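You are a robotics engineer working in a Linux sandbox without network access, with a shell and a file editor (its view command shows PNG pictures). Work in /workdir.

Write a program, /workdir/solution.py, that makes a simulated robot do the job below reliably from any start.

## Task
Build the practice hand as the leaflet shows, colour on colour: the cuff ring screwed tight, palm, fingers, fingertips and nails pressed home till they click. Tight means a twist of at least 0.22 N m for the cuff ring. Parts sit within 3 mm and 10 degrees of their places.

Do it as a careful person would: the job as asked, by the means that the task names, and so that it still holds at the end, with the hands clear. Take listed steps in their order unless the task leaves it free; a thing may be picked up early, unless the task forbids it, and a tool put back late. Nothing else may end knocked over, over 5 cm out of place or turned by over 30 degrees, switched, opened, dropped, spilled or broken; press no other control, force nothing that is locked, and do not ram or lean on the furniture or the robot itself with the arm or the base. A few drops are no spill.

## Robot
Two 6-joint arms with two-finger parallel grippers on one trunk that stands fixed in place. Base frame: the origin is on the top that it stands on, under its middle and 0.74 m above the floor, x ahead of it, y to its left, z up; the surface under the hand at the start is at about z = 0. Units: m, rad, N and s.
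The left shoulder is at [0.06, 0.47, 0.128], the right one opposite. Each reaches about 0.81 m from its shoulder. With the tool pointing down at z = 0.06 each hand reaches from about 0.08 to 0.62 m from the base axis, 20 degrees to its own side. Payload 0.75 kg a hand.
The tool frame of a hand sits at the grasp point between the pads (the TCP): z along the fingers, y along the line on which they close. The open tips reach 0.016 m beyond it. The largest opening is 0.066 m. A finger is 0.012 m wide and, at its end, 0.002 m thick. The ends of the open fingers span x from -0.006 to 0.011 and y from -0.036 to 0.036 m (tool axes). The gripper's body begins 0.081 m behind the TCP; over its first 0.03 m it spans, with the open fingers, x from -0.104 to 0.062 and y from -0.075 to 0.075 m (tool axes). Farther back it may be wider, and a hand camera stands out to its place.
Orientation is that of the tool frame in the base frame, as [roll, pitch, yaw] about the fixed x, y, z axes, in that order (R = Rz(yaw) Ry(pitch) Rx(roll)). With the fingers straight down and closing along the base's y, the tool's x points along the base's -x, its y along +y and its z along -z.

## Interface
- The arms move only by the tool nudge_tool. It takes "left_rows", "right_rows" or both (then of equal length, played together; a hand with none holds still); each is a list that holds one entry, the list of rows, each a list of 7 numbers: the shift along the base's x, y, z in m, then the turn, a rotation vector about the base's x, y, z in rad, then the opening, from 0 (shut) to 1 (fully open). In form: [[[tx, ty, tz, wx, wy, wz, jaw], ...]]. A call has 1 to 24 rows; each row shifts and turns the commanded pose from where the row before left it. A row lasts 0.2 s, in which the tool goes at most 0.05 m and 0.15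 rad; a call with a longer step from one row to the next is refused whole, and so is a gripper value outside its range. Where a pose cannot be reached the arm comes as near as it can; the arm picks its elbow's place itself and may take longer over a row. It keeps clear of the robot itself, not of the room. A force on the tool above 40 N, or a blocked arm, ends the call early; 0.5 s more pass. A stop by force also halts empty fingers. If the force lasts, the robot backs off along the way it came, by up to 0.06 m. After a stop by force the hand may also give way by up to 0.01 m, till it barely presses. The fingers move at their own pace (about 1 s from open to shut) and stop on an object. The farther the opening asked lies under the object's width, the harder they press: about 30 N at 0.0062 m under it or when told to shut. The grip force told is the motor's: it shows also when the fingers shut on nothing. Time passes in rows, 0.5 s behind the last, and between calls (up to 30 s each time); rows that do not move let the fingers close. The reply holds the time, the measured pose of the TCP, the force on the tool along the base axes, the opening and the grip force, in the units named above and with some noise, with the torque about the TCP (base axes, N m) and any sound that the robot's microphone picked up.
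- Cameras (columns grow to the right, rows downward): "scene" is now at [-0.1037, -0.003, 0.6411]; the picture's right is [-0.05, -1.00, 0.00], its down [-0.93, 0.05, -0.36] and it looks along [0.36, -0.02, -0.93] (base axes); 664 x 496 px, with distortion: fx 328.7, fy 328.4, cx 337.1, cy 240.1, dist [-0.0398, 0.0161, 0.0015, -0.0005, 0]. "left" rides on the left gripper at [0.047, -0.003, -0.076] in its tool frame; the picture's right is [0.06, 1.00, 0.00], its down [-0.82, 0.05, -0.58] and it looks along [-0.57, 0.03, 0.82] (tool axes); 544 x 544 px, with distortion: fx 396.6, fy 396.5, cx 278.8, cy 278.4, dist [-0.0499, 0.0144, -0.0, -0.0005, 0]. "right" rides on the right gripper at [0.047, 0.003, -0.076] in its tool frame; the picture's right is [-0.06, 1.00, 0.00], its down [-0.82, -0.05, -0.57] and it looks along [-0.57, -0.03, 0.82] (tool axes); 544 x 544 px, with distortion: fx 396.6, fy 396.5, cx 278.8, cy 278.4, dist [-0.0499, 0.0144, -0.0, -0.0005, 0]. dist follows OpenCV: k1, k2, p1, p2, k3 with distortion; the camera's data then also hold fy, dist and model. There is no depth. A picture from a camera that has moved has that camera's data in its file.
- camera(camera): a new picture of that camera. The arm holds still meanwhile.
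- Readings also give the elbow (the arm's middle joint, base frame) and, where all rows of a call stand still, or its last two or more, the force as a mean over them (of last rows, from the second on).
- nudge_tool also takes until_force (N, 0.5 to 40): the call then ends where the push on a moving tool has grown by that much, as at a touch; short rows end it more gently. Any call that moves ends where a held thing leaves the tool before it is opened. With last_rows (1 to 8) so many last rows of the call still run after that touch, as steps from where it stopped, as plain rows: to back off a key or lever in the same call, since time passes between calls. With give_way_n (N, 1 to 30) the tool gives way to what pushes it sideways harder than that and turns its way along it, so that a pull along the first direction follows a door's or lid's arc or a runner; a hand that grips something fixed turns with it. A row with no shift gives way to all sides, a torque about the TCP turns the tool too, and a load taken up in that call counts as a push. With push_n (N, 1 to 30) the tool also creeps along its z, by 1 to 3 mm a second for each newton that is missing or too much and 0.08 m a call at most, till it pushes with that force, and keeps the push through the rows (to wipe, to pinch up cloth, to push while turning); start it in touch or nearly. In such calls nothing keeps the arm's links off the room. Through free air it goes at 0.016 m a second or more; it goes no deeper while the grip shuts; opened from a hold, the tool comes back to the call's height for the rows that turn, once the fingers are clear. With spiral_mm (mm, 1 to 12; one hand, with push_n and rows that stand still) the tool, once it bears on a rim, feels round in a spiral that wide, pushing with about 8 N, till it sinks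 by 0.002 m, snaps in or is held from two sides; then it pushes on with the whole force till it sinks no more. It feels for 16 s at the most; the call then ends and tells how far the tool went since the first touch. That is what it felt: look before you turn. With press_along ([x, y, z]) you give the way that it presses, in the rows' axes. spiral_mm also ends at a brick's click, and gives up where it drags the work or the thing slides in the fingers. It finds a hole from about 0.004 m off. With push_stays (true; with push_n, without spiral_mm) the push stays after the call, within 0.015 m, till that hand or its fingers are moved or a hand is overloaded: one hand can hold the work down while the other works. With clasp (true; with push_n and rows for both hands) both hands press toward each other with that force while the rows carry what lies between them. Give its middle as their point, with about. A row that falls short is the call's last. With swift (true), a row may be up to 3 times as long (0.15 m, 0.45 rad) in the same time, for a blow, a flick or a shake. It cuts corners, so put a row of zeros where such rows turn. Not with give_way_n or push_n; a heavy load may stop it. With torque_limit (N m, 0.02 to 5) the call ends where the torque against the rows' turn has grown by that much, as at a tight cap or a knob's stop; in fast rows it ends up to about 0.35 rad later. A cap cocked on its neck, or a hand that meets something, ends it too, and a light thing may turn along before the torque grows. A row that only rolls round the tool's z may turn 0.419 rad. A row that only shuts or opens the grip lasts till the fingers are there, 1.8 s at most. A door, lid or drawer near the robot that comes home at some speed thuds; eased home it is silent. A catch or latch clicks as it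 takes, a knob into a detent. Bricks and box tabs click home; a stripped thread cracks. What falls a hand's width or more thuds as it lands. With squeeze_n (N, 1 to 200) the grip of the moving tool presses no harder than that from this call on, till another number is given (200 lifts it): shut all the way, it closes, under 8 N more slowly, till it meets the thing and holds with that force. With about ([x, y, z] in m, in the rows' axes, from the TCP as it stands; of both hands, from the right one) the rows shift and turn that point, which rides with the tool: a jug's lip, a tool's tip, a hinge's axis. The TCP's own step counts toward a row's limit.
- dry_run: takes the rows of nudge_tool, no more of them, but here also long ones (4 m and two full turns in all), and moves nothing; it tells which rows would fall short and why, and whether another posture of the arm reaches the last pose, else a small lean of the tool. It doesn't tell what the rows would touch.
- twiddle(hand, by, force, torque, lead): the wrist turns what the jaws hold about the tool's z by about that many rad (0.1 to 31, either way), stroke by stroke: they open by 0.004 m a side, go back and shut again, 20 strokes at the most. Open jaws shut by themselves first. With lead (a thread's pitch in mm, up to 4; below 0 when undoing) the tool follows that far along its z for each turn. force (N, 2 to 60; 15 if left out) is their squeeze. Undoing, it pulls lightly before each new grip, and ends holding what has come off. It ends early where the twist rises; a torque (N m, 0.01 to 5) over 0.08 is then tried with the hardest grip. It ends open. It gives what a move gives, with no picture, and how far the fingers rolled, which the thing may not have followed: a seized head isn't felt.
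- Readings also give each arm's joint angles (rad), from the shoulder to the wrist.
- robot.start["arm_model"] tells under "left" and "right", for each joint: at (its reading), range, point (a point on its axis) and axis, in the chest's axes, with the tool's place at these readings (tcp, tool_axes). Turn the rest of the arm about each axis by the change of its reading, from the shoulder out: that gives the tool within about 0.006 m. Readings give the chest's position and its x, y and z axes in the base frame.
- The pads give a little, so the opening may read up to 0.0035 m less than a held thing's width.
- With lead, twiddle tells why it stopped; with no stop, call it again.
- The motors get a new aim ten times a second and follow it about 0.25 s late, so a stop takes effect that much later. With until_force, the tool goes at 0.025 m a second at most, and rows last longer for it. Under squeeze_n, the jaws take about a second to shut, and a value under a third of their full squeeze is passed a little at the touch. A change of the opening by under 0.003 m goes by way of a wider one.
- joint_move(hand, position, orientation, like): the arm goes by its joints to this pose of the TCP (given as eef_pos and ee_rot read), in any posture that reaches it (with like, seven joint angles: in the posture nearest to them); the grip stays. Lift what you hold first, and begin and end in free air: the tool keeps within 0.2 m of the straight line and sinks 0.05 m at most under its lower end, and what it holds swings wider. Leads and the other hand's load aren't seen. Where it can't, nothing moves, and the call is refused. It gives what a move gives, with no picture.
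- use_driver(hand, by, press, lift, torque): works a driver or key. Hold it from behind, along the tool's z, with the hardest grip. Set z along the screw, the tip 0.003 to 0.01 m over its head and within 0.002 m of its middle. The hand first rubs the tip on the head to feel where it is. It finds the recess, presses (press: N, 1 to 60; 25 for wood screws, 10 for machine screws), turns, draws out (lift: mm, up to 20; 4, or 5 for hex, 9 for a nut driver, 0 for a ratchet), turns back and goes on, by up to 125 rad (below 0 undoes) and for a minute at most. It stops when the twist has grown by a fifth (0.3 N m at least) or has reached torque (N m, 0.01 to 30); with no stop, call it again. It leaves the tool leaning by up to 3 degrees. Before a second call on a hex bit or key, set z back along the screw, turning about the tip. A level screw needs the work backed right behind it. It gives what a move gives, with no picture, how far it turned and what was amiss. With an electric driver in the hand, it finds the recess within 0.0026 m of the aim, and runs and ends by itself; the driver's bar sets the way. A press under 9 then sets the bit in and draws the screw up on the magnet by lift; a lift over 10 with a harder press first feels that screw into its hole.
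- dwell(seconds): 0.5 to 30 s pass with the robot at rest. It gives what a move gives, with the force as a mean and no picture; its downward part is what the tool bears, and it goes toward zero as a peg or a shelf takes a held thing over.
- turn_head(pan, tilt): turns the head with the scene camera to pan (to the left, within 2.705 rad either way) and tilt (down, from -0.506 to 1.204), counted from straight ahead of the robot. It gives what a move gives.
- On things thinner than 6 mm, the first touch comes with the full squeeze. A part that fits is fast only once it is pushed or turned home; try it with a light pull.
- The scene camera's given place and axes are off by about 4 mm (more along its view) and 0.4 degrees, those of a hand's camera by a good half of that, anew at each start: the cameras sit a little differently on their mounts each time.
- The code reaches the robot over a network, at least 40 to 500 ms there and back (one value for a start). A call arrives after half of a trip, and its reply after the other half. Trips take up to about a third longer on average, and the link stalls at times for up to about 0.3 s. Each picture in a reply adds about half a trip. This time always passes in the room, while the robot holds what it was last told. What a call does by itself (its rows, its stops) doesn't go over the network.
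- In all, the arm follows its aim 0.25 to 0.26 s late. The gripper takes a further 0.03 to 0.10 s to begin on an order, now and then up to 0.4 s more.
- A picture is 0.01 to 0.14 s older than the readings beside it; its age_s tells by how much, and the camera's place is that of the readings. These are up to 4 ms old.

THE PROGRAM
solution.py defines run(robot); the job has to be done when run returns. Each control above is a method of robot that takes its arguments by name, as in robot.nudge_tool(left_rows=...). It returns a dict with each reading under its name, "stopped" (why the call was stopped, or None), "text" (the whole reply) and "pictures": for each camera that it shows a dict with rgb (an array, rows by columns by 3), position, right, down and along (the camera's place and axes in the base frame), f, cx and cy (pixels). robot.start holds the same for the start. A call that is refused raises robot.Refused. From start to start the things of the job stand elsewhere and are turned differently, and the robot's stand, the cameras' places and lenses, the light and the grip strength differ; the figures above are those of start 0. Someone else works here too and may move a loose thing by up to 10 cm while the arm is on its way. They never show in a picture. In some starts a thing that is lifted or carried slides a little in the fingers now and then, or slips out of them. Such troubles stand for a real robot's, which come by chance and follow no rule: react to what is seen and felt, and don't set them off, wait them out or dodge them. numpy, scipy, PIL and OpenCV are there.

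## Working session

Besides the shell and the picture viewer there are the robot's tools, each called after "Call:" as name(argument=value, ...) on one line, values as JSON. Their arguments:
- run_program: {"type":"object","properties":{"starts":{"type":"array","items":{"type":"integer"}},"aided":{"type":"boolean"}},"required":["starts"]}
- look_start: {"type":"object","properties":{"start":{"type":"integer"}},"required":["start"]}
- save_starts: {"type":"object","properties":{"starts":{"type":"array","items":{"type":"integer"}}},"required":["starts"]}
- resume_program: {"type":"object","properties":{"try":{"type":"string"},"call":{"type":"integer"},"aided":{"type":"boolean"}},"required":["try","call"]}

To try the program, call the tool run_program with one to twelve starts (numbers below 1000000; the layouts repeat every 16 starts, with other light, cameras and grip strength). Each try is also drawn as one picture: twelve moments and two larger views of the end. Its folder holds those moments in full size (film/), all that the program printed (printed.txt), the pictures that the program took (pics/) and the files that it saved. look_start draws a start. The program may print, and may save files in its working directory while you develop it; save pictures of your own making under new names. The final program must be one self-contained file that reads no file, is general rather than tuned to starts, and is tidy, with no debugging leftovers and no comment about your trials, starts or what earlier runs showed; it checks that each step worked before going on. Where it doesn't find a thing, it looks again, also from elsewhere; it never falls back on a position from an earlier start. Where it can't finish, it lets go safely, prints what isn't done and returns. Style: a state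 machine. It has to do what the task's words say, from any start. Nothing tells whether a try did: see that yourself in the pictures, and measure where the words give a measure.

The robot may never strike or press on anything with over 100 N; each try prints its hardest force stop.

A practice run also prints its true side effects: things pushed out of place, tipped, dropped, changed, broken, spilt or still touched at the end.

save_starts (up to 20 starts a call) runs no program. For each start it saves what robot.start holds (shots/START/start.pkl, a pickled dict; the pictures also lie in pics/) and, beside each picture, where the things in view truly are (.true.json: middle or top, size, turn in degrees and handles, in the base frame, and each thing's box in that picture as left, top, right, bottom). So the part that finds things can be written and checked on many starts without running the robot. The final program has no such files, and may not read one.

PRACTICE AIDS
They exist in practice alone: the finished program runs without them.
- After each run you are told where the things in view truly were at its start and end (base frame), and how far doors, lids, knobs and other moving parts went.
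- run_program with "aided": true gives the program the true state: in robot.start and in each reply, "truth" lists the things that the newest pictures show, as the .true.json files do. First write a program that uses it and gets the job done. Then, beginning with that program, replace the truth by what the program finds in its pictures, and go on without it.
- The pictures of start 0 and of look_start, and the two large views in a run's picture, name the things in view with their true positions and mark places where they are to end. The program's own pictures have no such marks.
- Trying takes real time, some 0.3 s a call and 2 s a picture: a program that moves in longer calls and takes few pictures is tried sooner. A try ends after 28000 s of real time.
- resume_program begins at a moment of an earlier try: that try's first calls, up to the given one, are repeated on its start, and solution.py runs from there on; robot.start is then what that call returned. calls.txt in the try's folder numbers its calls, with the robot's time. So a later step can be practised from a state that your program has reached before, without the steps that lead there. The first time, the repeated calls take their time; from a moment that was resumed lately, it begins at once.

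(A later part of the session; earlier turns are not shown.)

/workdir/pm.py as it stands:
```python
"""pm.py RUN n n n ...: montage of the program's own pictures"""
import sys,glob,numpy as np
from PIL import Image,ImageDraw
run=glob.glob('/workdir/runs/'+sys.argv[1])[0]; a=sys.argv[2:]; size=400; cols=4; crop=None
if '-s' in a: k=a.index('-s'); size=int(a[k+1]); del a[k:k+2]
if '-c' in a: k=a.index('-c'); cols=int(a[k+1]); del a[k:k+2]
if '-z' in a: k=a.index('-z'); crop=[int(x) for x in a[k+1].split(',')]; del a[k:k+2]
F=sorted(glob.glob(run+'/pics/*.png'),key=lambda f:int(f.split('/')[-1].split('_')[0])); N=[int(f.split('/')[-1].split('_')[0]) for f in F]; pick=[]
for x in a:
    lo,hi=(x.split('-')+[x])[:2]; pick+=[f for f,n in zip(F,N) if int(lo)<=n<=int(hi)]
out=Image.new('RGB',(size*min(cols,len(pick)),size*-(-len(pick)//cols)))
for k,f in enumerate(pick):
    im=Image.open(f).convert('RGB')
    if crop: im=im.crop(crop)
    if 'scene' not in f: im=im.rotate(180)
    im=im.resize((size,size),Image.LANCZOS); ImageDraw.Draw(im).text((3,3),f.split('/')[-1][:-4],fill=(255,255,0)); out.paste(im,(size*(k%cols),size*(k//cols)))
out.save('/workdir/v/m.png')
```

```bash
cd /workdir; cat lg.py; python3 lg.py 046_start1021 -b | cut -c1-220 | head -150
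```

```text
"""lg.py RUN [from to] [-v]: a compact view of a log"""
import sys,re,glob
a=[x for x in sys.argv[1:] if x[0]!='-']; v='-v' in sys.argv; b='-b' in sys.argv
lo,hi=(int(a[1]),int(a[2])) if len(a)>2 else (0,99999); n=0
for l in open(glob.glob(f'/workdir/runs/{a[0]}/log.txt')[0]):
    m=re.match(r'(?:#|  look |  recognise |  RESPIN |  SLID |   \[|    (?:settle|lower|press|draw_out|roll|push|grip) )(\d+)',l)
    if m: n=int(m.group(1))
    if not lo<=n<=hi: continue
    l=re.sub(r' ?stops so far: \d+, the hardest at \d+ N','',l.rstrip())
    if re.match(r'   \[\d+ \w+\]$',l): continue
    if not v:
        if re.match(r'#\d+ (CHOOSE|GRASP|CARRY|PUT|LET_GO|SURVEY)|  recognise|    roll|    settle|    screw|    press|    push|    grip|.* is in place|   \[\d+ nudge_tool\] heard: snap$',l): continue
        if l.startswith('  look') and ('FAIL' not in l or b): continue
        if l.startswith('    run missing [] bad []'): continue
        if b and re.match(r'    (lower|draw_out|lift True|move_base)',l): continue
        if l.startswith('  look'): l=l.split(' d[')[0]
    print(re.sub(r'-0\.0\b|(?<=\d)\.0\b',lambda m:'0' if m.group(0)[0]=='-' else '',l).replace(', ',',').replace('; the commanded pose is now the measured one','')[:170])
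#0 READY finding the parts
  RESPIN 9 base [   0.13   -0.17    0.07   -0.02   -0.09 -157.97]
#80 TURN_BASE finding the parts
#99 APPROACH the wrist l 0.3 L12 b180
    let_go TRUE wrist [1,0,0,-1] tilt 0
#129 APPROACH the ring r 5.7 L0 b20
    let_go TRUE ring [0,0,4,19] tilt 0
#166 SCREW the ring
#190 SCREW the ring
#213 SCREW the ring
   [230 nudge_tool] stopped in row 9 (right hand): the torque grew by the amount asked; RESET
#240 APPROACH the palm r 0 L0 b0
    let_go TRUE palm [-1,0,0,-1] tilt 0
#273 APPROACH the purple finger l 1.1 L12 b0
    let_go no truth
#305 APPROACH the red finger l 1 L12 b180
    let_go TRUE red finger [-1,0,0,-1] tilt 0
#335 APPROACH the blue finger l 1.3 L24 b350
the blue finger: the blue finger is not where it was
#362 RECOVER the blue finger
    run missing [] bad [('base',[0.1,3.3,-6.4],0,0),('wrist',[0,3.3,-6.3],0,0)]
#367 APPROACH the green finger l 0.8 L12 b0
    let_go TRUE green finger [-1,0,0,-1] tilt 0
#398 APPROACH the yellow finger l 1.8 L24 b0
    let_go TRUE yellow finger [-1,0,0,-1] tilt 0
#427 APPROACH the green tip l 1.1 L24 b180
    let_go TRUE green tip [-1,0,1,-2] tilt 0
#455 APPROACH the purple tip l 1.5 L12 b0
    let_go no truth
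#487 APPROACH the blue tip l 6.7 L35 b150 ->(0.11,0.21)
    let_go TRUE blue tip [-47,222,-200,-131] tilt 0
#512 APPROACH the blue tip l 1.2 L24 b180
  SLID 529 blue tip [0.2,-0.1,1.9,0.9,5.8,1.2]
    let_go TRUE blue tip [-1,-1,1,-1] tilt 0
#539 APPROACH the yellow tip l 1.5 L12 b350
   [566 nudge_tool] heard: snap,pop
the yellow tip: the yellow tip does not go in
#652 RECOVER the yellow tip
   [671 nudge_tool] heard: pop stopped in row 1 (left hand): the force on the tool passed its limit at 40 N (the readings are from after the stop); RESET
the yellow tip: the left arm was stopped: stopped in row 1 (left hand): the force on the tool passed its limit at 40 N (the readings are from after the stop)
#671 RECOVER the yellow tip
    run missing ['yellow tip'] bad [('base',[0.7,3.4,-6.5],0,0),('wrist',[0.6,3.4,-6.5],1,0),('yellow finger',[91.6,133.5,157.5],91,0)]
#759 APPROACH the red tip l 1 L24 b0
    let_go TRUE red tip [-1,1,1,0] tilt 0
    run missing ['yellow tip'] bad [('base',[0.4,3.3,-6.6],0,0),('wrist',[0.3,3.3,-6.5],1,0),('yellow finger',[91.4,133.4,157.4],92,0)]
    run missing ['yellow tip'] bad [('base',[0.7,3.4,-6.5],0,0),('wrist',[0.6,3.4,-6.5],1,0),('yellow finger',[91.8,133.8,157.7],91,0)]
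    run missing ['yellow tip'] bad [('base',[0.7,3.3,-6.5],0,0),('wrist',[0.6,3.3,-6.5],1,0),('yellow finger',[91.8,133.7,157.7],91,0)]
    run missing [] bad [('base',[1.2,4.1,-6.1],0,0),('wrist',[1.2,4.3,-6.1],1,0),('yellow finger',[92.9,135.1,153.8],91,1),('green finger',[2.6,5.2,-4],1,0),('blue finger
#1102 PRESS finding the yellow tip
    let_go TRUE red tip [-1,1,1,0] tilt 0
#1124 PRESS the red tip
    let_go TRUE red tip [-1,1,1,0] tilt 0
#1145 SHIFT_BOARD the red tip
#1145 APPROACH the purple nail r 4.6 L24 b0
    let_go no truth
#1186 APPROACH the blue nail r 0.9 L24 b0
    let_go TRUE blue nail [-1,1,-1,-2] tilt 0
#1217 APPROACH the green nail r 0.8 L24 b0
    let_go TRUE green nail [-1,0,-1,-3] tilt 1
#1249 APPROACH the yellow nail r 0.3 L16 b0
the yellow nail: the yellow nail is stuck
#1285 RECOVER the yellow nail
    let_go TRUE yellow nail [-57,-135,-205,68] tilt 0
#1323 APPROACH the yellow nail r 2.3 L32 b0
the yellow nail: the yellow nail is stuck
#1362 RECOVER the yellow nail
    let_go TRUE yellow nail [-142,-308,-205,-115] tilt 0
#1400 APPROACH the yellow nail r 4.1 L8 b0
```

```bash
cd /workdir && python3 lg.py 046_start1021 539 760 -v | cut -c1-200 | head -150; python3 lg.py 046_start1021 335 368 -v | cut -c1-200 | head -50
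```

```text
  look 539 l ok |blue tip m0.75 n185 d[0,0.3,-0.9,0.3,0.1,-0.2]
    let_go TRUE blue tip [-1,-1,1,-1] tilt 0
#539 CHOOSE the blue tip
#539 APPROACH the yellow tip l 1.5 L12 b350
  look 543 l ok |yellow tip m0.77 n248 d[-0.4,-0.9,0.2,-0.2,0.2,-0.6]
  look 543 l ok |yellow tip m0.78 n249 d[0,0,0,0,0.1,0]
#543 GRASP the yellow tip
  look 545 l ok |yellow tip m0.74 n278 d[-0.5,-0.4,0.2,-0.1,0.1,-0.1]
    settle 548 [-0.6,-0.7,0.6]
    grip 549 w16.1 f33
  look 552 l ok |yellow tip m0.74 n182 d[-0.5,-0.5,-0.1,-0.1,0.2,0.4]
    lift True in hand [-0.4,0,-0.2,-0.3,0.2,-0.2] w16.1
#552 CARRY the yellow tip l 1.5 L12 b350
  look 554 l ok |yellow tip m0.80 n185 d[-0.2,0,0.1,0.1,0.2,-0.1]
  look 554 l ok |yellow tip m0.80 n189 d[0,0,0,0,0,0] |yellow finger m0.69 n120 d[0.3,0.1,0,0,0,0.2]
#556 PUT the yellow tip
  look 558 l ok |yellow tip m0.67 n126 d[0,0,0,0.1,-0.2,0]
  look 558 l ok |yellow tip m0.69 n133 d[0,0,0,0,0,0] |yellow finger m0.70 n115 d[-0.2,0.4,0.3,0.1,0,-0.1]
    settle 561 [0,-0.2,-0.5]
    lower 564 off [-0.3,0.4,1,-0.2,0,0.2] F [2,-9,4] w16.1
    push 565 off [-0.1,0.5,0.8,-0.4,0.2,0] F [2,-9,6] w16.1 lag [0.2,-0.1,0.6,-0.6,0,0.3]
   [566 nudge_tool] heard: snap,pop
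    push 566 off [-0.8,1,-0.1,-0.3,0.6,0.1] F [1,-5,2] w16.1 lag [0.1,0.3,0.3,-0.7,0.3,0.4]
    push 567 off [-0.7,0.8,-0.4,-0.3,0.9,0.1] F [2,-2,5] w16.1 lag [0,0.6,0.5,-0.8,0.2,0.3]
    push 568 off [-0.6,0.9,-0.4,-0.4,1.3,0.1] F [2,-6,10] w16.1 lag [-0.1,1,0.5,-0.8,0.3,0.2]
    push 569 off [-1,1,-0.5,-0.5,1.5,0] F [1,-5,14] w16.1 lag [-0.2,1.5,0.3,-1,0.6,0.2]
    push 570 off [-1.2,1,-0.6,-0.6,1.6,0] F [1,-1,13] w16.1 lag [-0.1,1.8,0.3,-1.3,0.6,0.2]
    press 570 off [-1.2,1,-0.6,-0.6,1.6,0] F [1,-1,13] w16.1
    draw_out 574 off [-0.9,1.3,18.3,-0.7,1.7,0.3] F [-2,9,-4] w16.1
  look 576 l ok |yellow tip m0.65 n129 d[0.3,0.1,-0.1,0.1,-0.7,0.1]
  look 576 l FAIL |yellow tip m0.64 n129 d[0,0,0,0,0,0] |yellow finger m0.23 n119 d[0,0,0,0,0,0]
  look 576 l FAIL |yellow tip m0.65 n128 d[0,0,0,0,0,0] |green finger m0.29 n10 d[0,0,0,0,0,0]
  look 576 l ok |yellow tip m0.64 n132 d[0,0,0,0,-0.1,0] |green tip m0.74 n43 d[-0.3,0.3,0.1,0,0,-0.1]
    settle 578 [0.6,0.3,0.5]
    lower 580 off [0.9,0.3,8.7,-0.6,-0.1,0.1] F [2,-10,6] w16.1
    draw_out 582 off [-0.1,2.2,15,-0.6,0.2,0.3] F [-2,8,-5] w16.1
  look 584 l ok |yellow tip m0.71 n119 d[0,0,0,0,-0.1,0]
  look 584 l FAIL |yellow tip m0.70 n121 d[0,0,0,0,0,0] |yellow finger m0.09 n115 d[0,0,0,0,0,0]
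  look 584 l FAIL |yellow tip m0.72 n119 d[0,0,0,0,0,0] |green finger m0.06 n4 d[0,0,0,0,0,0]
  look 584 l ok |yellow tip m0.73 n119 d[0,0,0,0,0,0] |green tip m0.60 n63 d[-0.1,0.2,0,0,0,-0.1]
    settle 588 [-0.3,0.1,0]
    lower 592 off [-0.1,-0.2,1.3,0,0,0] F [1,-8,2] w16.1
    push 593 off [-0.1,-0.1,0.9,-0.3,0.4,0] F [1,-7,4] w16.1 lag [0.1,-0.3,1,-0.2,-0.2,-0.5]
    push 594 off [-0.2,0.6,0.4,-0.2,0.4,0.2] F [1,0,2] w16.1 lag [0.2,0.1,0.9,-0.7,-0.2,-0.2]
    push 595 off [-0.5,0.6,-0.3,-0.1,0.8,0.3] F [1,-2,7] w16.1 lag [0,0.3,1,-0.7,-0.2,-0.1]
    push 596 off [-0.5,0.4,-0.5,-0.2,0.9,0.4] F [0,-2,8] w16.1 lag [0,0.6,1,-0.9,-0.2,-0.1]
    push 597 off [-0.5,0.5,-0.4,-0.3,1.3,0.5] F [2,-5,12] w16.1 lag [-0.2,1.1,1,-0.9,-0.1,-0.1]
    push 598 off [-0.9,0.3,-0.6,-0.5,1.5,0.5] F [1,-3,15] w16.1 lag [-0.2,1.5,0.9,-1,0.1,-0.1]
    press 598 off [-0.9,0.3,-0.6,-0.5,1.5,0.5] F [1,-3,15] w16.1
    draw_out 601 off [-0.6,-1.1,13.6,-0.6,1.5,0.6] F [-2,9,-4] w16.1
  look 603 l ok |yellow tip m0.63 n125 d[0.2,0.1,0,0.3,-0.6,0]
  look 603 l FAIL |yellow tip m0.63 n127 d[0,0,0,0,0,0] |yellow finger m0.08 n114 d[0,0,0,0,0,0]
  look 603 l FAIL |yellow tip m0.65 n126 d[0,0,0,0,0,0] |green finger m0.21 n7 d[0,0,0,0,0,0]
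  look 603 l ok |yellow tip m0.62 n127 d[0,0,0,0.1,-0.1,0] |green tip m0.75 n45 d[-0.1,-0.1,0,0,0,0]
    settle 606 [0,-0.7,-0.4]
    lower 608 off [1.3,-0.5,8.4,-0.7,0,0] F [0,-4,6] w16.1
    draw_out 610 off [1.8,0.6,15.9,-0.4,-0.1,-0.1] F [-2,9,-5] w16.1
  look 612 l ok |yellow tip m0.65 n123 d[0,0,0.1,0.1,-0.3,0]
  look 612 l FAIL |yellow tip m0.64 n128 d[0,0,0,0,0,0] |yellow finger m0.20 n116 d[0,0,0,0,0,0]
  look 612 l FAIL |yellow tip m0.65 n125 d[0,0,0,0,0,0] |green finger m0.16 n6 d[0,0,0,0,0,0]
  look 612 l ok |yellow tip m0.64 n125 d[0,0,0,0,0,0] |green tip m0.72 n51 d[0.1,0.1,0.2,0,0,0]
    settle 614 [0.4,-0.3,-0.1]
    lower 617 off [-0.8,0.2,-0.1,-0.4,0,0.1] F [0,-1,2] w16.1
    push 618 off [-0.7,0.2,-0.1,-0.4,0.2,0.3] F [2,-6,8] w16.1 lag [0,0.5,0.5,-0.4,0.1,-0.1]
    push 619 off [-0.8,0.2,-0.1,-0.5,0.3,0.3] F [3,-6,11] w16.1 lag [0,1,0.4,-0.8,0.4,-0.1]
    push 620 off [-0.8,0.4,-0.2,-0.5,0.6,0.4] F [1,-5,11] w16.1 lag [-0.1,1.3,0.6,-0.9,0.4,-0.1]
    push 621 off [-1,0.6,-0.3,-0.5,0.7,0.4] F [2,-2,10] w16.1 lag [-0.1,1.6,0.6,-1.2,0.5,0]
    push 622 off [-1.6,0.7,-0.2,-0.4,1.1,0.5] F [2,2,11] w16.1 lag [-0.2,1.8,0.9,-1.2,0.3,0]
    push 623 off [-1.8,0.8,-0.4,-0.4,1.4,0.5] F [3,-4,19] w16.1 lag [-0.3,2.2,1,-1.1,0.4,0]
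    press 623 off [-1.8,0.8,-0.4,-0.4,1.4,0.5] F [3,-4,19] w16.1
    draw_out 626 off [-1.6,0.3,17.2,-0.7,1.5,0.6] F [-3,10,-5] w16.1
  look 628 l ok |yellow tip m0.69 n121 d[0.5,0.1,-0.1,0.1,-1.6,-0.1]
  look 628 l FAIL |yellow tip m0.73 n117 d[0,0,0,0,0,0] |yellow finger m0.21 n118 d[0,0,0,0,0,0]
  look 628 l FAIL |yellow tip m0.70 n118 d[0,0,0,0,0,0] |green finger m0.11 n6 d[0,0,0,0,0,0]
  look 628 l ok |yellow tip m0.69 n122 d[0,0,0,0,-0.1,0] |green tip m0.58 n64 d[-0.4,0.1,0,0,0,-0.1]
    settle 632 [-0.2,0,0.3]
    lower 634 off [2.5,-0.2,8.8,-1,0.1,0.1] F [2,-7,6] w16.1
    draw_out 636 off [2.4,0.1,16,-1.1,0.1,0] F [-2,9,-5] w16.1
  look 638 l ok |yellow tip m0.69 n119 d[-0.1,0,0.1,0,-0.2,-0.1]
  look 638 l FAIL |yellow tip m0.70 n119 d[0,0,0,0,0,0] |yellow finger m0.19 n114 d[0,0,0,0,0,0]
  look 638 l FAIL |yellow tip m0.68 n119 d[0,0,0,0,0,0] |green finger m0.00 n0 d[0,0,0,0,0,0]
  look 638 l ok |yellow tip m0.69 n121 d[0,0,0,0,0,0] |green tip m0.57 n71 d[0.3,0.1,0.1,0,0,-0.1]
    settle 640 [0,0.6,-0.4]
    lower 643 off [-1,0.4,-0.3,-0.3,-0.1,-0.1] F [1,-6,10] w16.1
    push 644 off [-1,0.4,-0.3,-0.3,-0.1,-0.1] F [2,-6,11] w16.1 lag [-0.4,1.1,0.5,-0.6,0.1,-0.5]
    push 645 off [-1.1,0.7,-0.3,-0.3,0.1,0.1] F [1,5,6] w16.1 lag [-0.5,1.4,0.5,-0.7,0.2,-0.4]
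    push 646 off [-1.3,0.5,-0.3,-0.3,0.1,0.2] F [1,0,11] w16.1 lag [-0.5,1.6,0.8,-1,0.1,-0.2]
    push 647 off [-2.2,0.7,-0.5,-0.3,0.4,0.2] F [1,4,12] w16.1 lag [-0.5,2,0.8,-1,0.2,-0.2]
    push 648 off [-2.4,0.5,-0.6,-0.4,0.5,0.2] F [2,-2,18] w16.1 lag [-0.4,2.2,1,-1.1,0.2,-0.2]
    push 649 off [-2.5,0.8,-0.6,-0.2,0.8,0.3] F [1,4,14] w16.1 lag [-0.5,2.4,1.3,-0.9,0.1,-0.2]
    press 649 off [-2.5,0.8,-0.6,-0.2,0.8,0.3] F [1,4,14] w16.1
    draw_out 652 off [-2.1,0.7,16.9,-0.4,0.9,0.7] F [-3,9,-4] w16.1
the yellow tip: the yellow tip does not go in
#652 RECOVER the yellow tip
    grip 653 w16.1 f33
    draw_out 654 off [-2.2,0.4,18.1,-0.5,0.9,0.8] F [0,-2,-1] w16.1
#654 CARRY the yellow tip l 5.3 L12 b350 ->(0.10,-0.12)
  look 656 l ok |yellow tip m0.77 n185 d[0,0.3,0.4,1.8,0.1,-0.4]
   [671 nudge_tool] heard: pop stopped in row 1 (left hand): the force on the tool passed its limit at 40 N (the readings are from after the stop); RESET
the yellow tip: the left arm was stopped: stopped in row 1 (left hand): the force on the tool passed its limit at 40 N (the readings are from after the stop)
#671 RECOVER the yellow tip
    grip 672 w16.1 f33
    grip 673 w15.8 f33
   [674 nudge_tool] heard: snap
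#677 SURVEY the yellow tip
  recognise 685 [ 0.08 -0.12  0.02] 0.041 ('yellow tip',0.49,1) 2.1s
  recognise 688 [ 0.11 -0.11  0.02] 0.041 ('yellow tip',0.49,94) 3.8s
  recognise 693 [ 0.09 -0.15  0.02] 0.039 ('yellow tip',0.47,0) 1.7s
  recognise 698 [ 0.07 -0.12  0.02] 0.041 ('yellow tip',0.49,1) 1.2s
  look 700 r FAIL |yellow tip m0.00 n224 d[0,0,0,0,0,0]
  look 702 r FAIL |yellow tip m0.09 n164 d[0,0,0,0,0,0]
  look 704 r FAIL |yellow tip m0.03 n220 d[0,0,0,0,0,0]
  recognise 708 [ 0.11 -0.11  0.02] 0.041 ('yellow tip',0.49,92) 2.2s
  recognise 710 [ 0.11 -0.15  0.02] 0.038 ('yellow tip',0.59,0) 1.7s
  recognise 714 [ 0.07 -0.13  0.02] 0.042 ('yellow tip',0.49,78) 1.5s
  recognise 717 [ 0.11 -0.11  0.02] 0.041 ('yellow tip',0.47,87) 2.2s
  recognise 726 [ 0.12 -0.12  0.02] 0.040 ('yellow tip',0.54,87) 2.0s
  recognise 728 [ 0.11 -0.15  0.02] 0.037 ('yellow tip',0.6,0) 1.3s
  recognise 757 [ 0.1  -0.15  0.02] 0.038 ('yellow tip',0.6,0) 1.3s
  recognise 759 [ 0.08 -0.14  0.02] 0.040 ('yellow tip',0.46,88) 1.6s
    run missing ['yellow tip'] bad [('base',[0.7,3.4,-6.5],0,0),('wrist',[0.6,3.4,-6.5],1,0),('yellow finger',[91.6,133.5,157.5],91,0)]
#759 CHOOSE the yellow tip
#759 APPROACH the red tip l 1 L24 b0
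  look 335 l ok |red finger m0.75 n207 d[-0.1,-0.1,-0.3,0,0,0]
    let_go TRUE red finger [-1,0,0,-1] tilt 0
#335 CHOOSE the red finger
#335 APPROACH the blue finger l 1.3 L24 b350
  look 339 l ok |blue finger m0.81 n249 d[-0.4,-0.6,1.2,-0.2,0,-0.2]
  look 339 l ok |blue finger m0.82 n244 d[0,0,0,0,0,0]
#339 GRASP the blue finger
  look 341 l ok |blue finger m0.84 n277 d[-0.1,-0.1,0.4,-0.1,0,0.1]
    settle 344 [0.1,-0.1,-0.3]
    grip 345 w16.3 f32
  look 348 l ok |blue finger m0.71 n177 d[0,-0.1,0.2,0,0,0.6]
    lift True in hand [0.3,0,-1.1,-0.4,0,-0.2] w16.3
#348 CARRY the blue finger l 1.3 L24 b350
  look 350 l ok |blue finger m0.60 n157 d[0.1,0,0,-0.1,0.1,0]
  look 350 l ok |blue finger m0.60 n157 d[0,0,0,0,0,0] |palm m0.81 n220 d[0.3,-0.1,0.6,-0.1,0,-0.1]
#350 PUT the blue finger
  look 352 l ok |blue finger m0.56 n158 d[0.1,0,0,0,0,-0.1]
  look 352 l ok |blue finger m0.58 n156 d[0,0,0,0,0,0] |palm m0.81 n234 d[0.3,-0.3,0,0,0,0.1]
    settle 354 [0.2,-0.3,0.5]
   [357 nudge_tool] heard: snap
    lower 357 off [-0.3,0,0.1,-0.2,0.1,-0.1] F [-1,-2,8] w16.3
    press 357 off [-0.3,0,0.1,-0.2,0.1,-0.1] F [-1,-2,8] w16.3
#357 LET_GO the blue finger
  look 362 l FAIL |blue finger m0.47 n198 d[0,0,0,0,0,0]
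  look 362 l FAIL |blue finger m0.46 n207 d[0,0,0,0,0,0]
the blue finger: the blue finger is not where it was
#362 RECOVER the blue finger
#365 SURVEY the blue finger
    run missing [] bad [('base',[0.1,3.3,-6.4],0,0),('wrist',[0,3.3,-6.3],0,0)]
#367 CHOOSE the blue finger
#367 APPROACH the green finger l 0.8 L12 b0
```

```bash
cd /workdir && python3 pm.py 046_start1021 554 558 576 584 603 612 628 656 -c 4 -s 380 -z 130,60,430,360; grep -h -B3 -A6 "pop" runs/04[0-6]*/log.txt | cut -c1-170 | head -120
```

```text
    lower 378 off [-0.3, -0.3, 0.9, -0.3, 0.2, 0.3] F [-0.0, -8.0, 6.0] w17.2
    press 378 off [-0.3, -0.3, 0.9, -0.3, 0.2, 0.3] F [-0.0, -8.0, 6.0] w17.2
#378 LET_GO the yellow finger 
   [379 nudge_tool] heard: pop
   [380 nudge_tool] heard: snap
    push 380 off [-0.7, 0.1, 0.0, -0.1, 0.7, 0.4] F [2.0, 0.0, 2.0] w17.2 lag [-0.2, 0.5, 0.1, -0.7, 0.0, -0.0]
    press 380 off [-0.7, 0.1, 0.0, -0.1, 0.7, 0.4] F [2.0, 0.0, 2.0] w17.2
  look 384 l ok |yellow finger m0.68 n184 d[-0.2, 0.2, -0.6, 0.1, 0.2, 0.1]
    let_go TRUE yellow finger [-1.0, 0.0, -0.0, 0.0] tilt 0
#384 CHOOSE the yellow finger 
--
    push 693 off [1.0, -0.9, 1.3, -0.8, -0.5, 0.2] F [0.0, 1.0, 18.0] w18.5 lag [-0.2, 2.2, 1.3, 1.3, 0.2, 0.4]
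    push 694 off [1.2, -1.2, 0.9, -1.1, -0.8, 0.0] F [-1.0, -0.0, 21.0] w18.5 lag [-0.1, 2.4, 1.5, 1.3, 0.2, 0.5]
    press 694 off [1.2, -1.2, 0.9, -1.1, -0.8, 0.0] F [-1.0, -0.0, 21.0] w18.5
   [696 nudge_tool] heard: pop
    draw_out 697 off [0.1, -1.6, 16.5, -1.2, -0.6, 0.9] F [-1.0, 4.0, -3.0] w18.5
  SLID 699 green finger [-1.3, -0.0, 0.1, 0.1, -5.7, -1.0]
  look 699 l ok |green finger m0.57 n181 d[0.0, 0.0, 0.0, -0.0, -0.0, -0.0]
  look 699 l ok |green finger m0.60 n180 d[-0.0, -0.0, -0.0, -0.0, 0.0, 0.0] |palm m0.78 n252 d[0.6, -0.0, 0.2, -0.0, -0.1, -0.1]
    settle 701 [0.1, 0.0, -1.7]
   [704 nudge_tool] heard: snap
--
    push 1372 off [-0.5, 0.2, -0.2, 0.8, -0.0, -0.3] F [3.0, 4.0, 2.0] w17.5 lag [0.3, 0.3, 0.8, 0.3, 0.1, 0.1]
    press 1372 off [-0.5, 0.2, -0.2, 0.8, -0.0, -0.3] F [3.0, 4.0, 2.0] w17.5
#1372 LET_GO the green tip 
   [1373 nudge_tool] heard: pop
    push 1374 off [-0.8, 0.2, 0.4, 1.0, 0.1, -0.4] F [-1.0, -6.0, -4.0] w17.5 lag [0.1, 0.4, 0.6, 0.2, -0.2, -0.1]
    push 1375 off [-0.9, 0.2, 0.2, 1.2, 0.2, -0.3] F [-1.0, -5.0, -1.0] w17.5 lag [0.2, 0.7, 0.7, 0.2, -0.1, 0.1]
   [1376 nudge_tool] heard: snap
    push 1376 off [-0.1, -0.1, -0.5, 1.2, 0.0, -0.3] F [2.0, 6.0, 11.0] w17.5 lag [0.3, 1.0, 0.7, 0.5, 0.2, 0.2]
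    press 1376 off [-0.1, -0.1, -0.5, 1.2, 0.0, -0.3] F [2.0, 6.0, 11.0] w17.5
  look 1380 r ok |green tip m0.62 n182 d[-0.2, -0.0, -0.3, 0.1, -0.2, 0.3]
--
    push 350 off [0.6, -0.4, 1.6, 0.0, -0.5, 0.1] F [-0.0, -0.0, 9.0] w17.3 lag [0.0, 1.4, 0.8, -1.0, 0.4, 0.1]
    press 350 off [0.6, -0.4, 1.6, 0.0, -0.5, 0.1] F [-0.0, -0.0, 9.0] w17.3
#350 LET_GO the yellow finger 
   [352 nudge_tool] heard: pop
  look 355 l ok |yellow finger m0.76 n201 d[0.4, -0.2, 1.7, -0.2, 0.0, 0.7]
    let_go TRUE yellow finger [-2.0, -1.0, -0.0, 2.0] tilt 0
#355 CHOOSE the yellow finger 
#355 PRESS the yellow finger 
  look 360 r ok |yellow finger m0.82 n225 d[-0.4, 1.1, 0.1, 0.0, -0.0, 0.2]
  look 360 r ok |yellow finger m0.81 n229 d[-0.0, 0.1, 0.0, 0.1, 0.0, -0.2]
--
    push 356 off [0.3, -0.2, -0.1, -0.2, -0.2, -0.0] F [-2.0, 2.0, 4.0] w16.6 lag [-0.0, 1.0, 0.8, 0.4, -0.2, 0.3]
    press 356 off [0.3, -0.2, -0.1, -0.2, -0.2, -0.0] F [-2.0, 2.0, 4.0] w16.6
#356 LET_GO the blue finger 
   [358 nudge_tool] heard: pop
  look 361 l ok |blue finger m0.78 n197 d[0.1, -0.2, -0.4, -0.2, 0.2, 0.4]
    let_go TRUE blue finger [-0.0, 1.0, -0.0, 1.0] tilt 0
#361 CHOOSE the blue finger 
#361 PRESS the blue finger 
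  look 364 l ok |blue finger m0.72 n164 d[0.0, -0.1, -0.1, 0.0, -0.0, -0.2]
  look 364 l ok |blue finger m0.73 n161 d[0.0, 0.0, 0.0, 0.0, -0.0, -0.1]
--
    lower 335 off [0.0, -0.5, 1.7, 0.1, -0.3, -0.1] F [4.0, -8.0, 5.0] w16.6
    press 335 off [0.0, -0.5, 1.7, 0.1, -0.3, -0.1] F [4.0, -8.0, 5.0] w16.6
#335 LET_GO the yellow finger 
   [337 nudge_tool] heard: pop
  look 340 l ok |yellow finger m0.57 n160 d[-0.4, 0.1, 0.3, -0.0, -0.2, 0.0]
    let_go TRUE yellow finger [-1.0, 0.0, -0.0, -1.0] tilt 0
#340 CHOOSE the yellow finger 
#340 PRESS the yellow finger 
  look 343 l ok |yellow finger m0.73 n179 d[0.2, -0.3, 0.2, 0.0, -0.1, 0.1]
  look 343 l ok |yellow finger m0.72 n182 d[-0.0, 0.0, -0.0, 0.0, 0.0, -0.0]
--
    push 356 off [0.1, -0.2, -0.1, 0.2, 0.5, -0.3] F [4.0, 7.0, 1.0] w16.2 lag [0.4, -0.2, 0.6, 0.8, -0.2, 0.2]
    press 356 off [0.1, -0.2, -0.1, 0.2, 0.5, -0.3] F [4.0, 7.0, 1.0] w16.2
#356 LET_GO the blue finger 
   [357 nudge_tool] heard: pop
   [358 nudge_tool] heard: snap
    push 358 off [0.1, -0.4, -0.6, 0.1, 0.9, -0.5] F [2.0, 1.0, 5.0] w16.2 lag [0.2, 0.4, 0.3, 1.1, -0.1, 0.0]
    press 358 off [0.1, -0.4, -0.6, 0.1, 0.9, -0.5] F [2.0, 1.0, 5.0] w16.2
  look 362 r ok |blue finger m0.80 n243 d[0.1, -0.1, -0.5, -0.1, 0.1, -0.3]
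    let_go TRUE blue finger [-1.0, 0.0, -0.0, -1.0] tilt 0
#362 CHOOSE the blue finger 
--
    settle 561 [-0.0, -0.2, -0.5]
    lower 564 off [-0.3, 0.4, 1.0, -0.2, 0.0, 0.2] F [2.0, -9.0, 4.0] w16.1
    push 565 off [-0.1, 0.5, 0.8, -0.4, 0.2, 0.0] F [2.0, -9.0, 6.0] w16.1 lag [0.2, -0.1, 0.6, -0.6, -0.0, 0.3]
   [566 nudge_tool] heard: snap, pop
    push 566 off [-0.8, 1.0, -0.1, -0.3, 0.6, 0.1] F [1.0, -5.0, 2.0] w16.1 lag [0.1, 0.3, 0.3, -0.7, 0.3, 0.4]
    push 567 off [-0.7, 0.8, -0.4, -0.3, 0.9, 0.1] F [2.0, -2.0, 5.0] w16.1 lag [0.0, 0.6, 0.5, -0.8, 0.2, 0.3]
    push 568 off [-0.6, 0.9, -0.4, -0.4, 1.3, 0.1] F [2.0, -6.0, 10.0] w16.1 lag [-0.1, 1.0, 0.5, -0.8, 0.3, 0.2]
    push 569 off [-1.0, 1.0, -0.5, -0.5, 1.5, 0.0] F [1.0, -5.0, 14.0] w16.1 lag [-0.2, 1.5, 0.3, -1.0, 0.6, 0.2]
    push 570 off [-1.2, 1.0, -0.6, -0.6, 1.6, 0.0] F [1.0, -1.0, 13.0] w16.1 lag [-0.1, 1.8, 0.3, -1.3, 0.6, 0.2]
    press 570 off [-1.2, 1.0, -0.6, -0.6, 1.6, 0.0] F [1.0, -1.0, 13.0] w16.1
--
    draw_out 654 off [-2.2, 0.4, 18.1, -0.5, 0.9, 0.8] F [0.0, -2.0, -1.0] w16.1
#654 CARRY the yellow tip l 5.3 L12 b350 ->(0.10,-0.12)
  look 656 l ok |yellow tip m0.77 n185 d[-0.0, 0.3, 0.4, 1.8, 0.1, -0.4]
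   [671 nudge_tool] heard: pop stopped in row 1 (left hand): the force on the tool passed its limit at 40 N (the readings are from after the stop); RESET
the yellow tip: the left arm was stopped: stopped in row 1 (left hand): the force on the tool passed its limit at 40 N (the readings are from after the stop); the command
#671 RECOVER the yellow tip 
    grip 672 w16.1 f33
    grip 673 w15.8 f33
   [674 nudge_tool] heard: snap
#677 SURVEY the yellow tip 
--
    push 280 off [0.2, -0.2, 0.6, -0.5, 0.0, -0.1] F [4.0, -8.0, -0.0] w14.8 lag [0.1, -0.1, 0.5, 0.1, 0.2, 0.3]
    press 280 off [0.2, -0.2, 0.6, -0.5, 0.0, -0.1] F [4.0, -8.0, -0.0] w14.8
#280 LET_GO the purple finger 
   [282 nudge_tool] heard: pop
  look 285 l ok |purple finger m0.74 n141 d[-0.1, -0.3, -0.2, -0.0, -0.1, 0.0]
    let_go no truth
#285 CHOOSE the purple finger 
#285 PRESS the purple finger 
  look 289 r ok |purple finger m0.77 n174 d[0.7, 0.5, 1.4, 0.0, 0.2, -0.0]
  look 289 r ok |purple finger m0.78 n178 d[-0.1, -0.1, 0.1, -0.1, 0.1, 0.0]Traceback (most recent call last):
    fh = fp.fileno()
         ^^^^^^^^^
AttributeError: '_idat' object has no attribute 'fileno'

During handling of the above exception, another exception occurred:

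Traceback (most recent call last):
  File "/workdir/pm.py", line 17, in <module>
    out.save('/workdir/v/m.png')
    ~~~~~~~~^^^^^^^^^^^^^^^^^^^^
ValueError: cannot write empty image
```

View /workdir/v/m.png

```bash
cd /workdir && ls runs/046_start1021/pics | grep png | awk -F_ '$1>540 && $1<700' | tr '\n' ' '; cat ts.py | head -30; cat ov.py
```

```text
545_left.png 548_left.png 557_left.png 560_left.png 562_left.png 569_left.png 573_left.png 575_left.png 585_left.png 589_left.png 591_left.png 598_left.png 600_left.png 605_left.png 623_left.png 631_left.png 650_left.png 659_left.png 676_left.png 686_left.png from dev import *
def pic(run,n,side):
    """picture taken by call n"""
    k=sum(l.split()[-1]=='camera' for l in open(run+'/calls.txt').read().split('\n')[n:] if l)
    f=sorted(glob.glob(f'{run}/pics/*.png'),key=lambda f:int(os.path.basename(f).split('_')[0]))[-1-k]; d=json.load(open(f[:-3]+'json')); d['rgb']=np.array(Image.open(f)); return d
if __name__=='__main__':
  out=[]
  for run in sorted(glob.glob('runs/02[68]_*'))[int(sys.argv[1])::2]:
    if not os.path.exists(run+'/world.pkl') or run.endswith('14'): continue
    w,_,tr=pickle.load(open(run+'/world.pkl','rb'))
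    for l in open(run+'/log.txt'):
        m=re.match(r'  look (\d+) (\w) ok \|(\w+ (tip|finger))',l)
        if not m or m[3] not in tr or tr[m[3]]['tilt']>10: continue
        v=scene_view(pic(run,int(m[1]),m[2])); name=m[3]; t=Body(shape_of(name),w[name].place)
        sh,sc=slide(v,[t],[t],70); p=carry(t.T,t.shape.middle); t.T=shifted(t.T,v.on_plane(v.project(p)+sh,p[2])[0]-p)
        fit(v,[t],[v.carrier,t],covariance([1e-6]*6+[.008,.008,.008,.05,.05,.05]),(9,6,4,3,2,2))
        if t.match<.55: continue
        middle=pose(t.shape.middle*(1,1,0)); rows=[]
        for T in t.T@middle@pose(turn=rot_z(SPINS))@inv(middle):
            b=Body(t.shape,T); fit(v,[b],[v.carrier,b],covariance([1e-6]*6+[.008,.008,.0015,DEG,DEG,20*DEG]),(9,6,4,3,2,2))
            rows.append((wrap(heading(b.T[:3,0])-tr[name]['yaw']*DEG)/DEG,b.match,b.seen,overlap(v,[b],b)))
        face=wrap(heading(v.T[:3,3]-p)-(tr[name]['yaw']-90)*DEG)/DEG
        out.append((run[5:],name,face,np.array(rows)))
  pickle.dump(out,open(f'v/spin{sys.argv[1]}.pkl','wb'))
"""ov.py RUN:n,n,n ... [-c cols] [-s size]: overlays of several runs in one sheet; a leading r shows the raw picture"""
from dev import *
from ts import pic
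a=sys.argv[1:]; opt=lambda k,d:int(a[a.index(k)+1]) if k in a else d
size=opt('-s',380); ims=[]
for x in a:
    if ':' not in x: continue
    run,ns=x.split(':')
    for n in ns.split(','):
        if n[0]=='r': ims.append(np.array(Image.fromarray(pic('runs/'+run,int(n[1:]),'')['rgb'][::-1,::-1,:3].copy()).resize((size,size),Image.LANCZOS)))
        else:
            F=[f for f in sorted(glob.glob(f'runs/{run}/o_*.jpg')) if int(f[-8:-4])>=int(n)]
            ims.append(np.array(Image.open(F[0]).resize((size,size),Image.LANCZOS)))
grid(ims,cols=opt('-c',5))
```

```bash
cd /workdir && python3 ov.py 046_start1021:r558,r576,r584,r603,r612,r656 -c 3 -s 500
```

```text
(no output)
```

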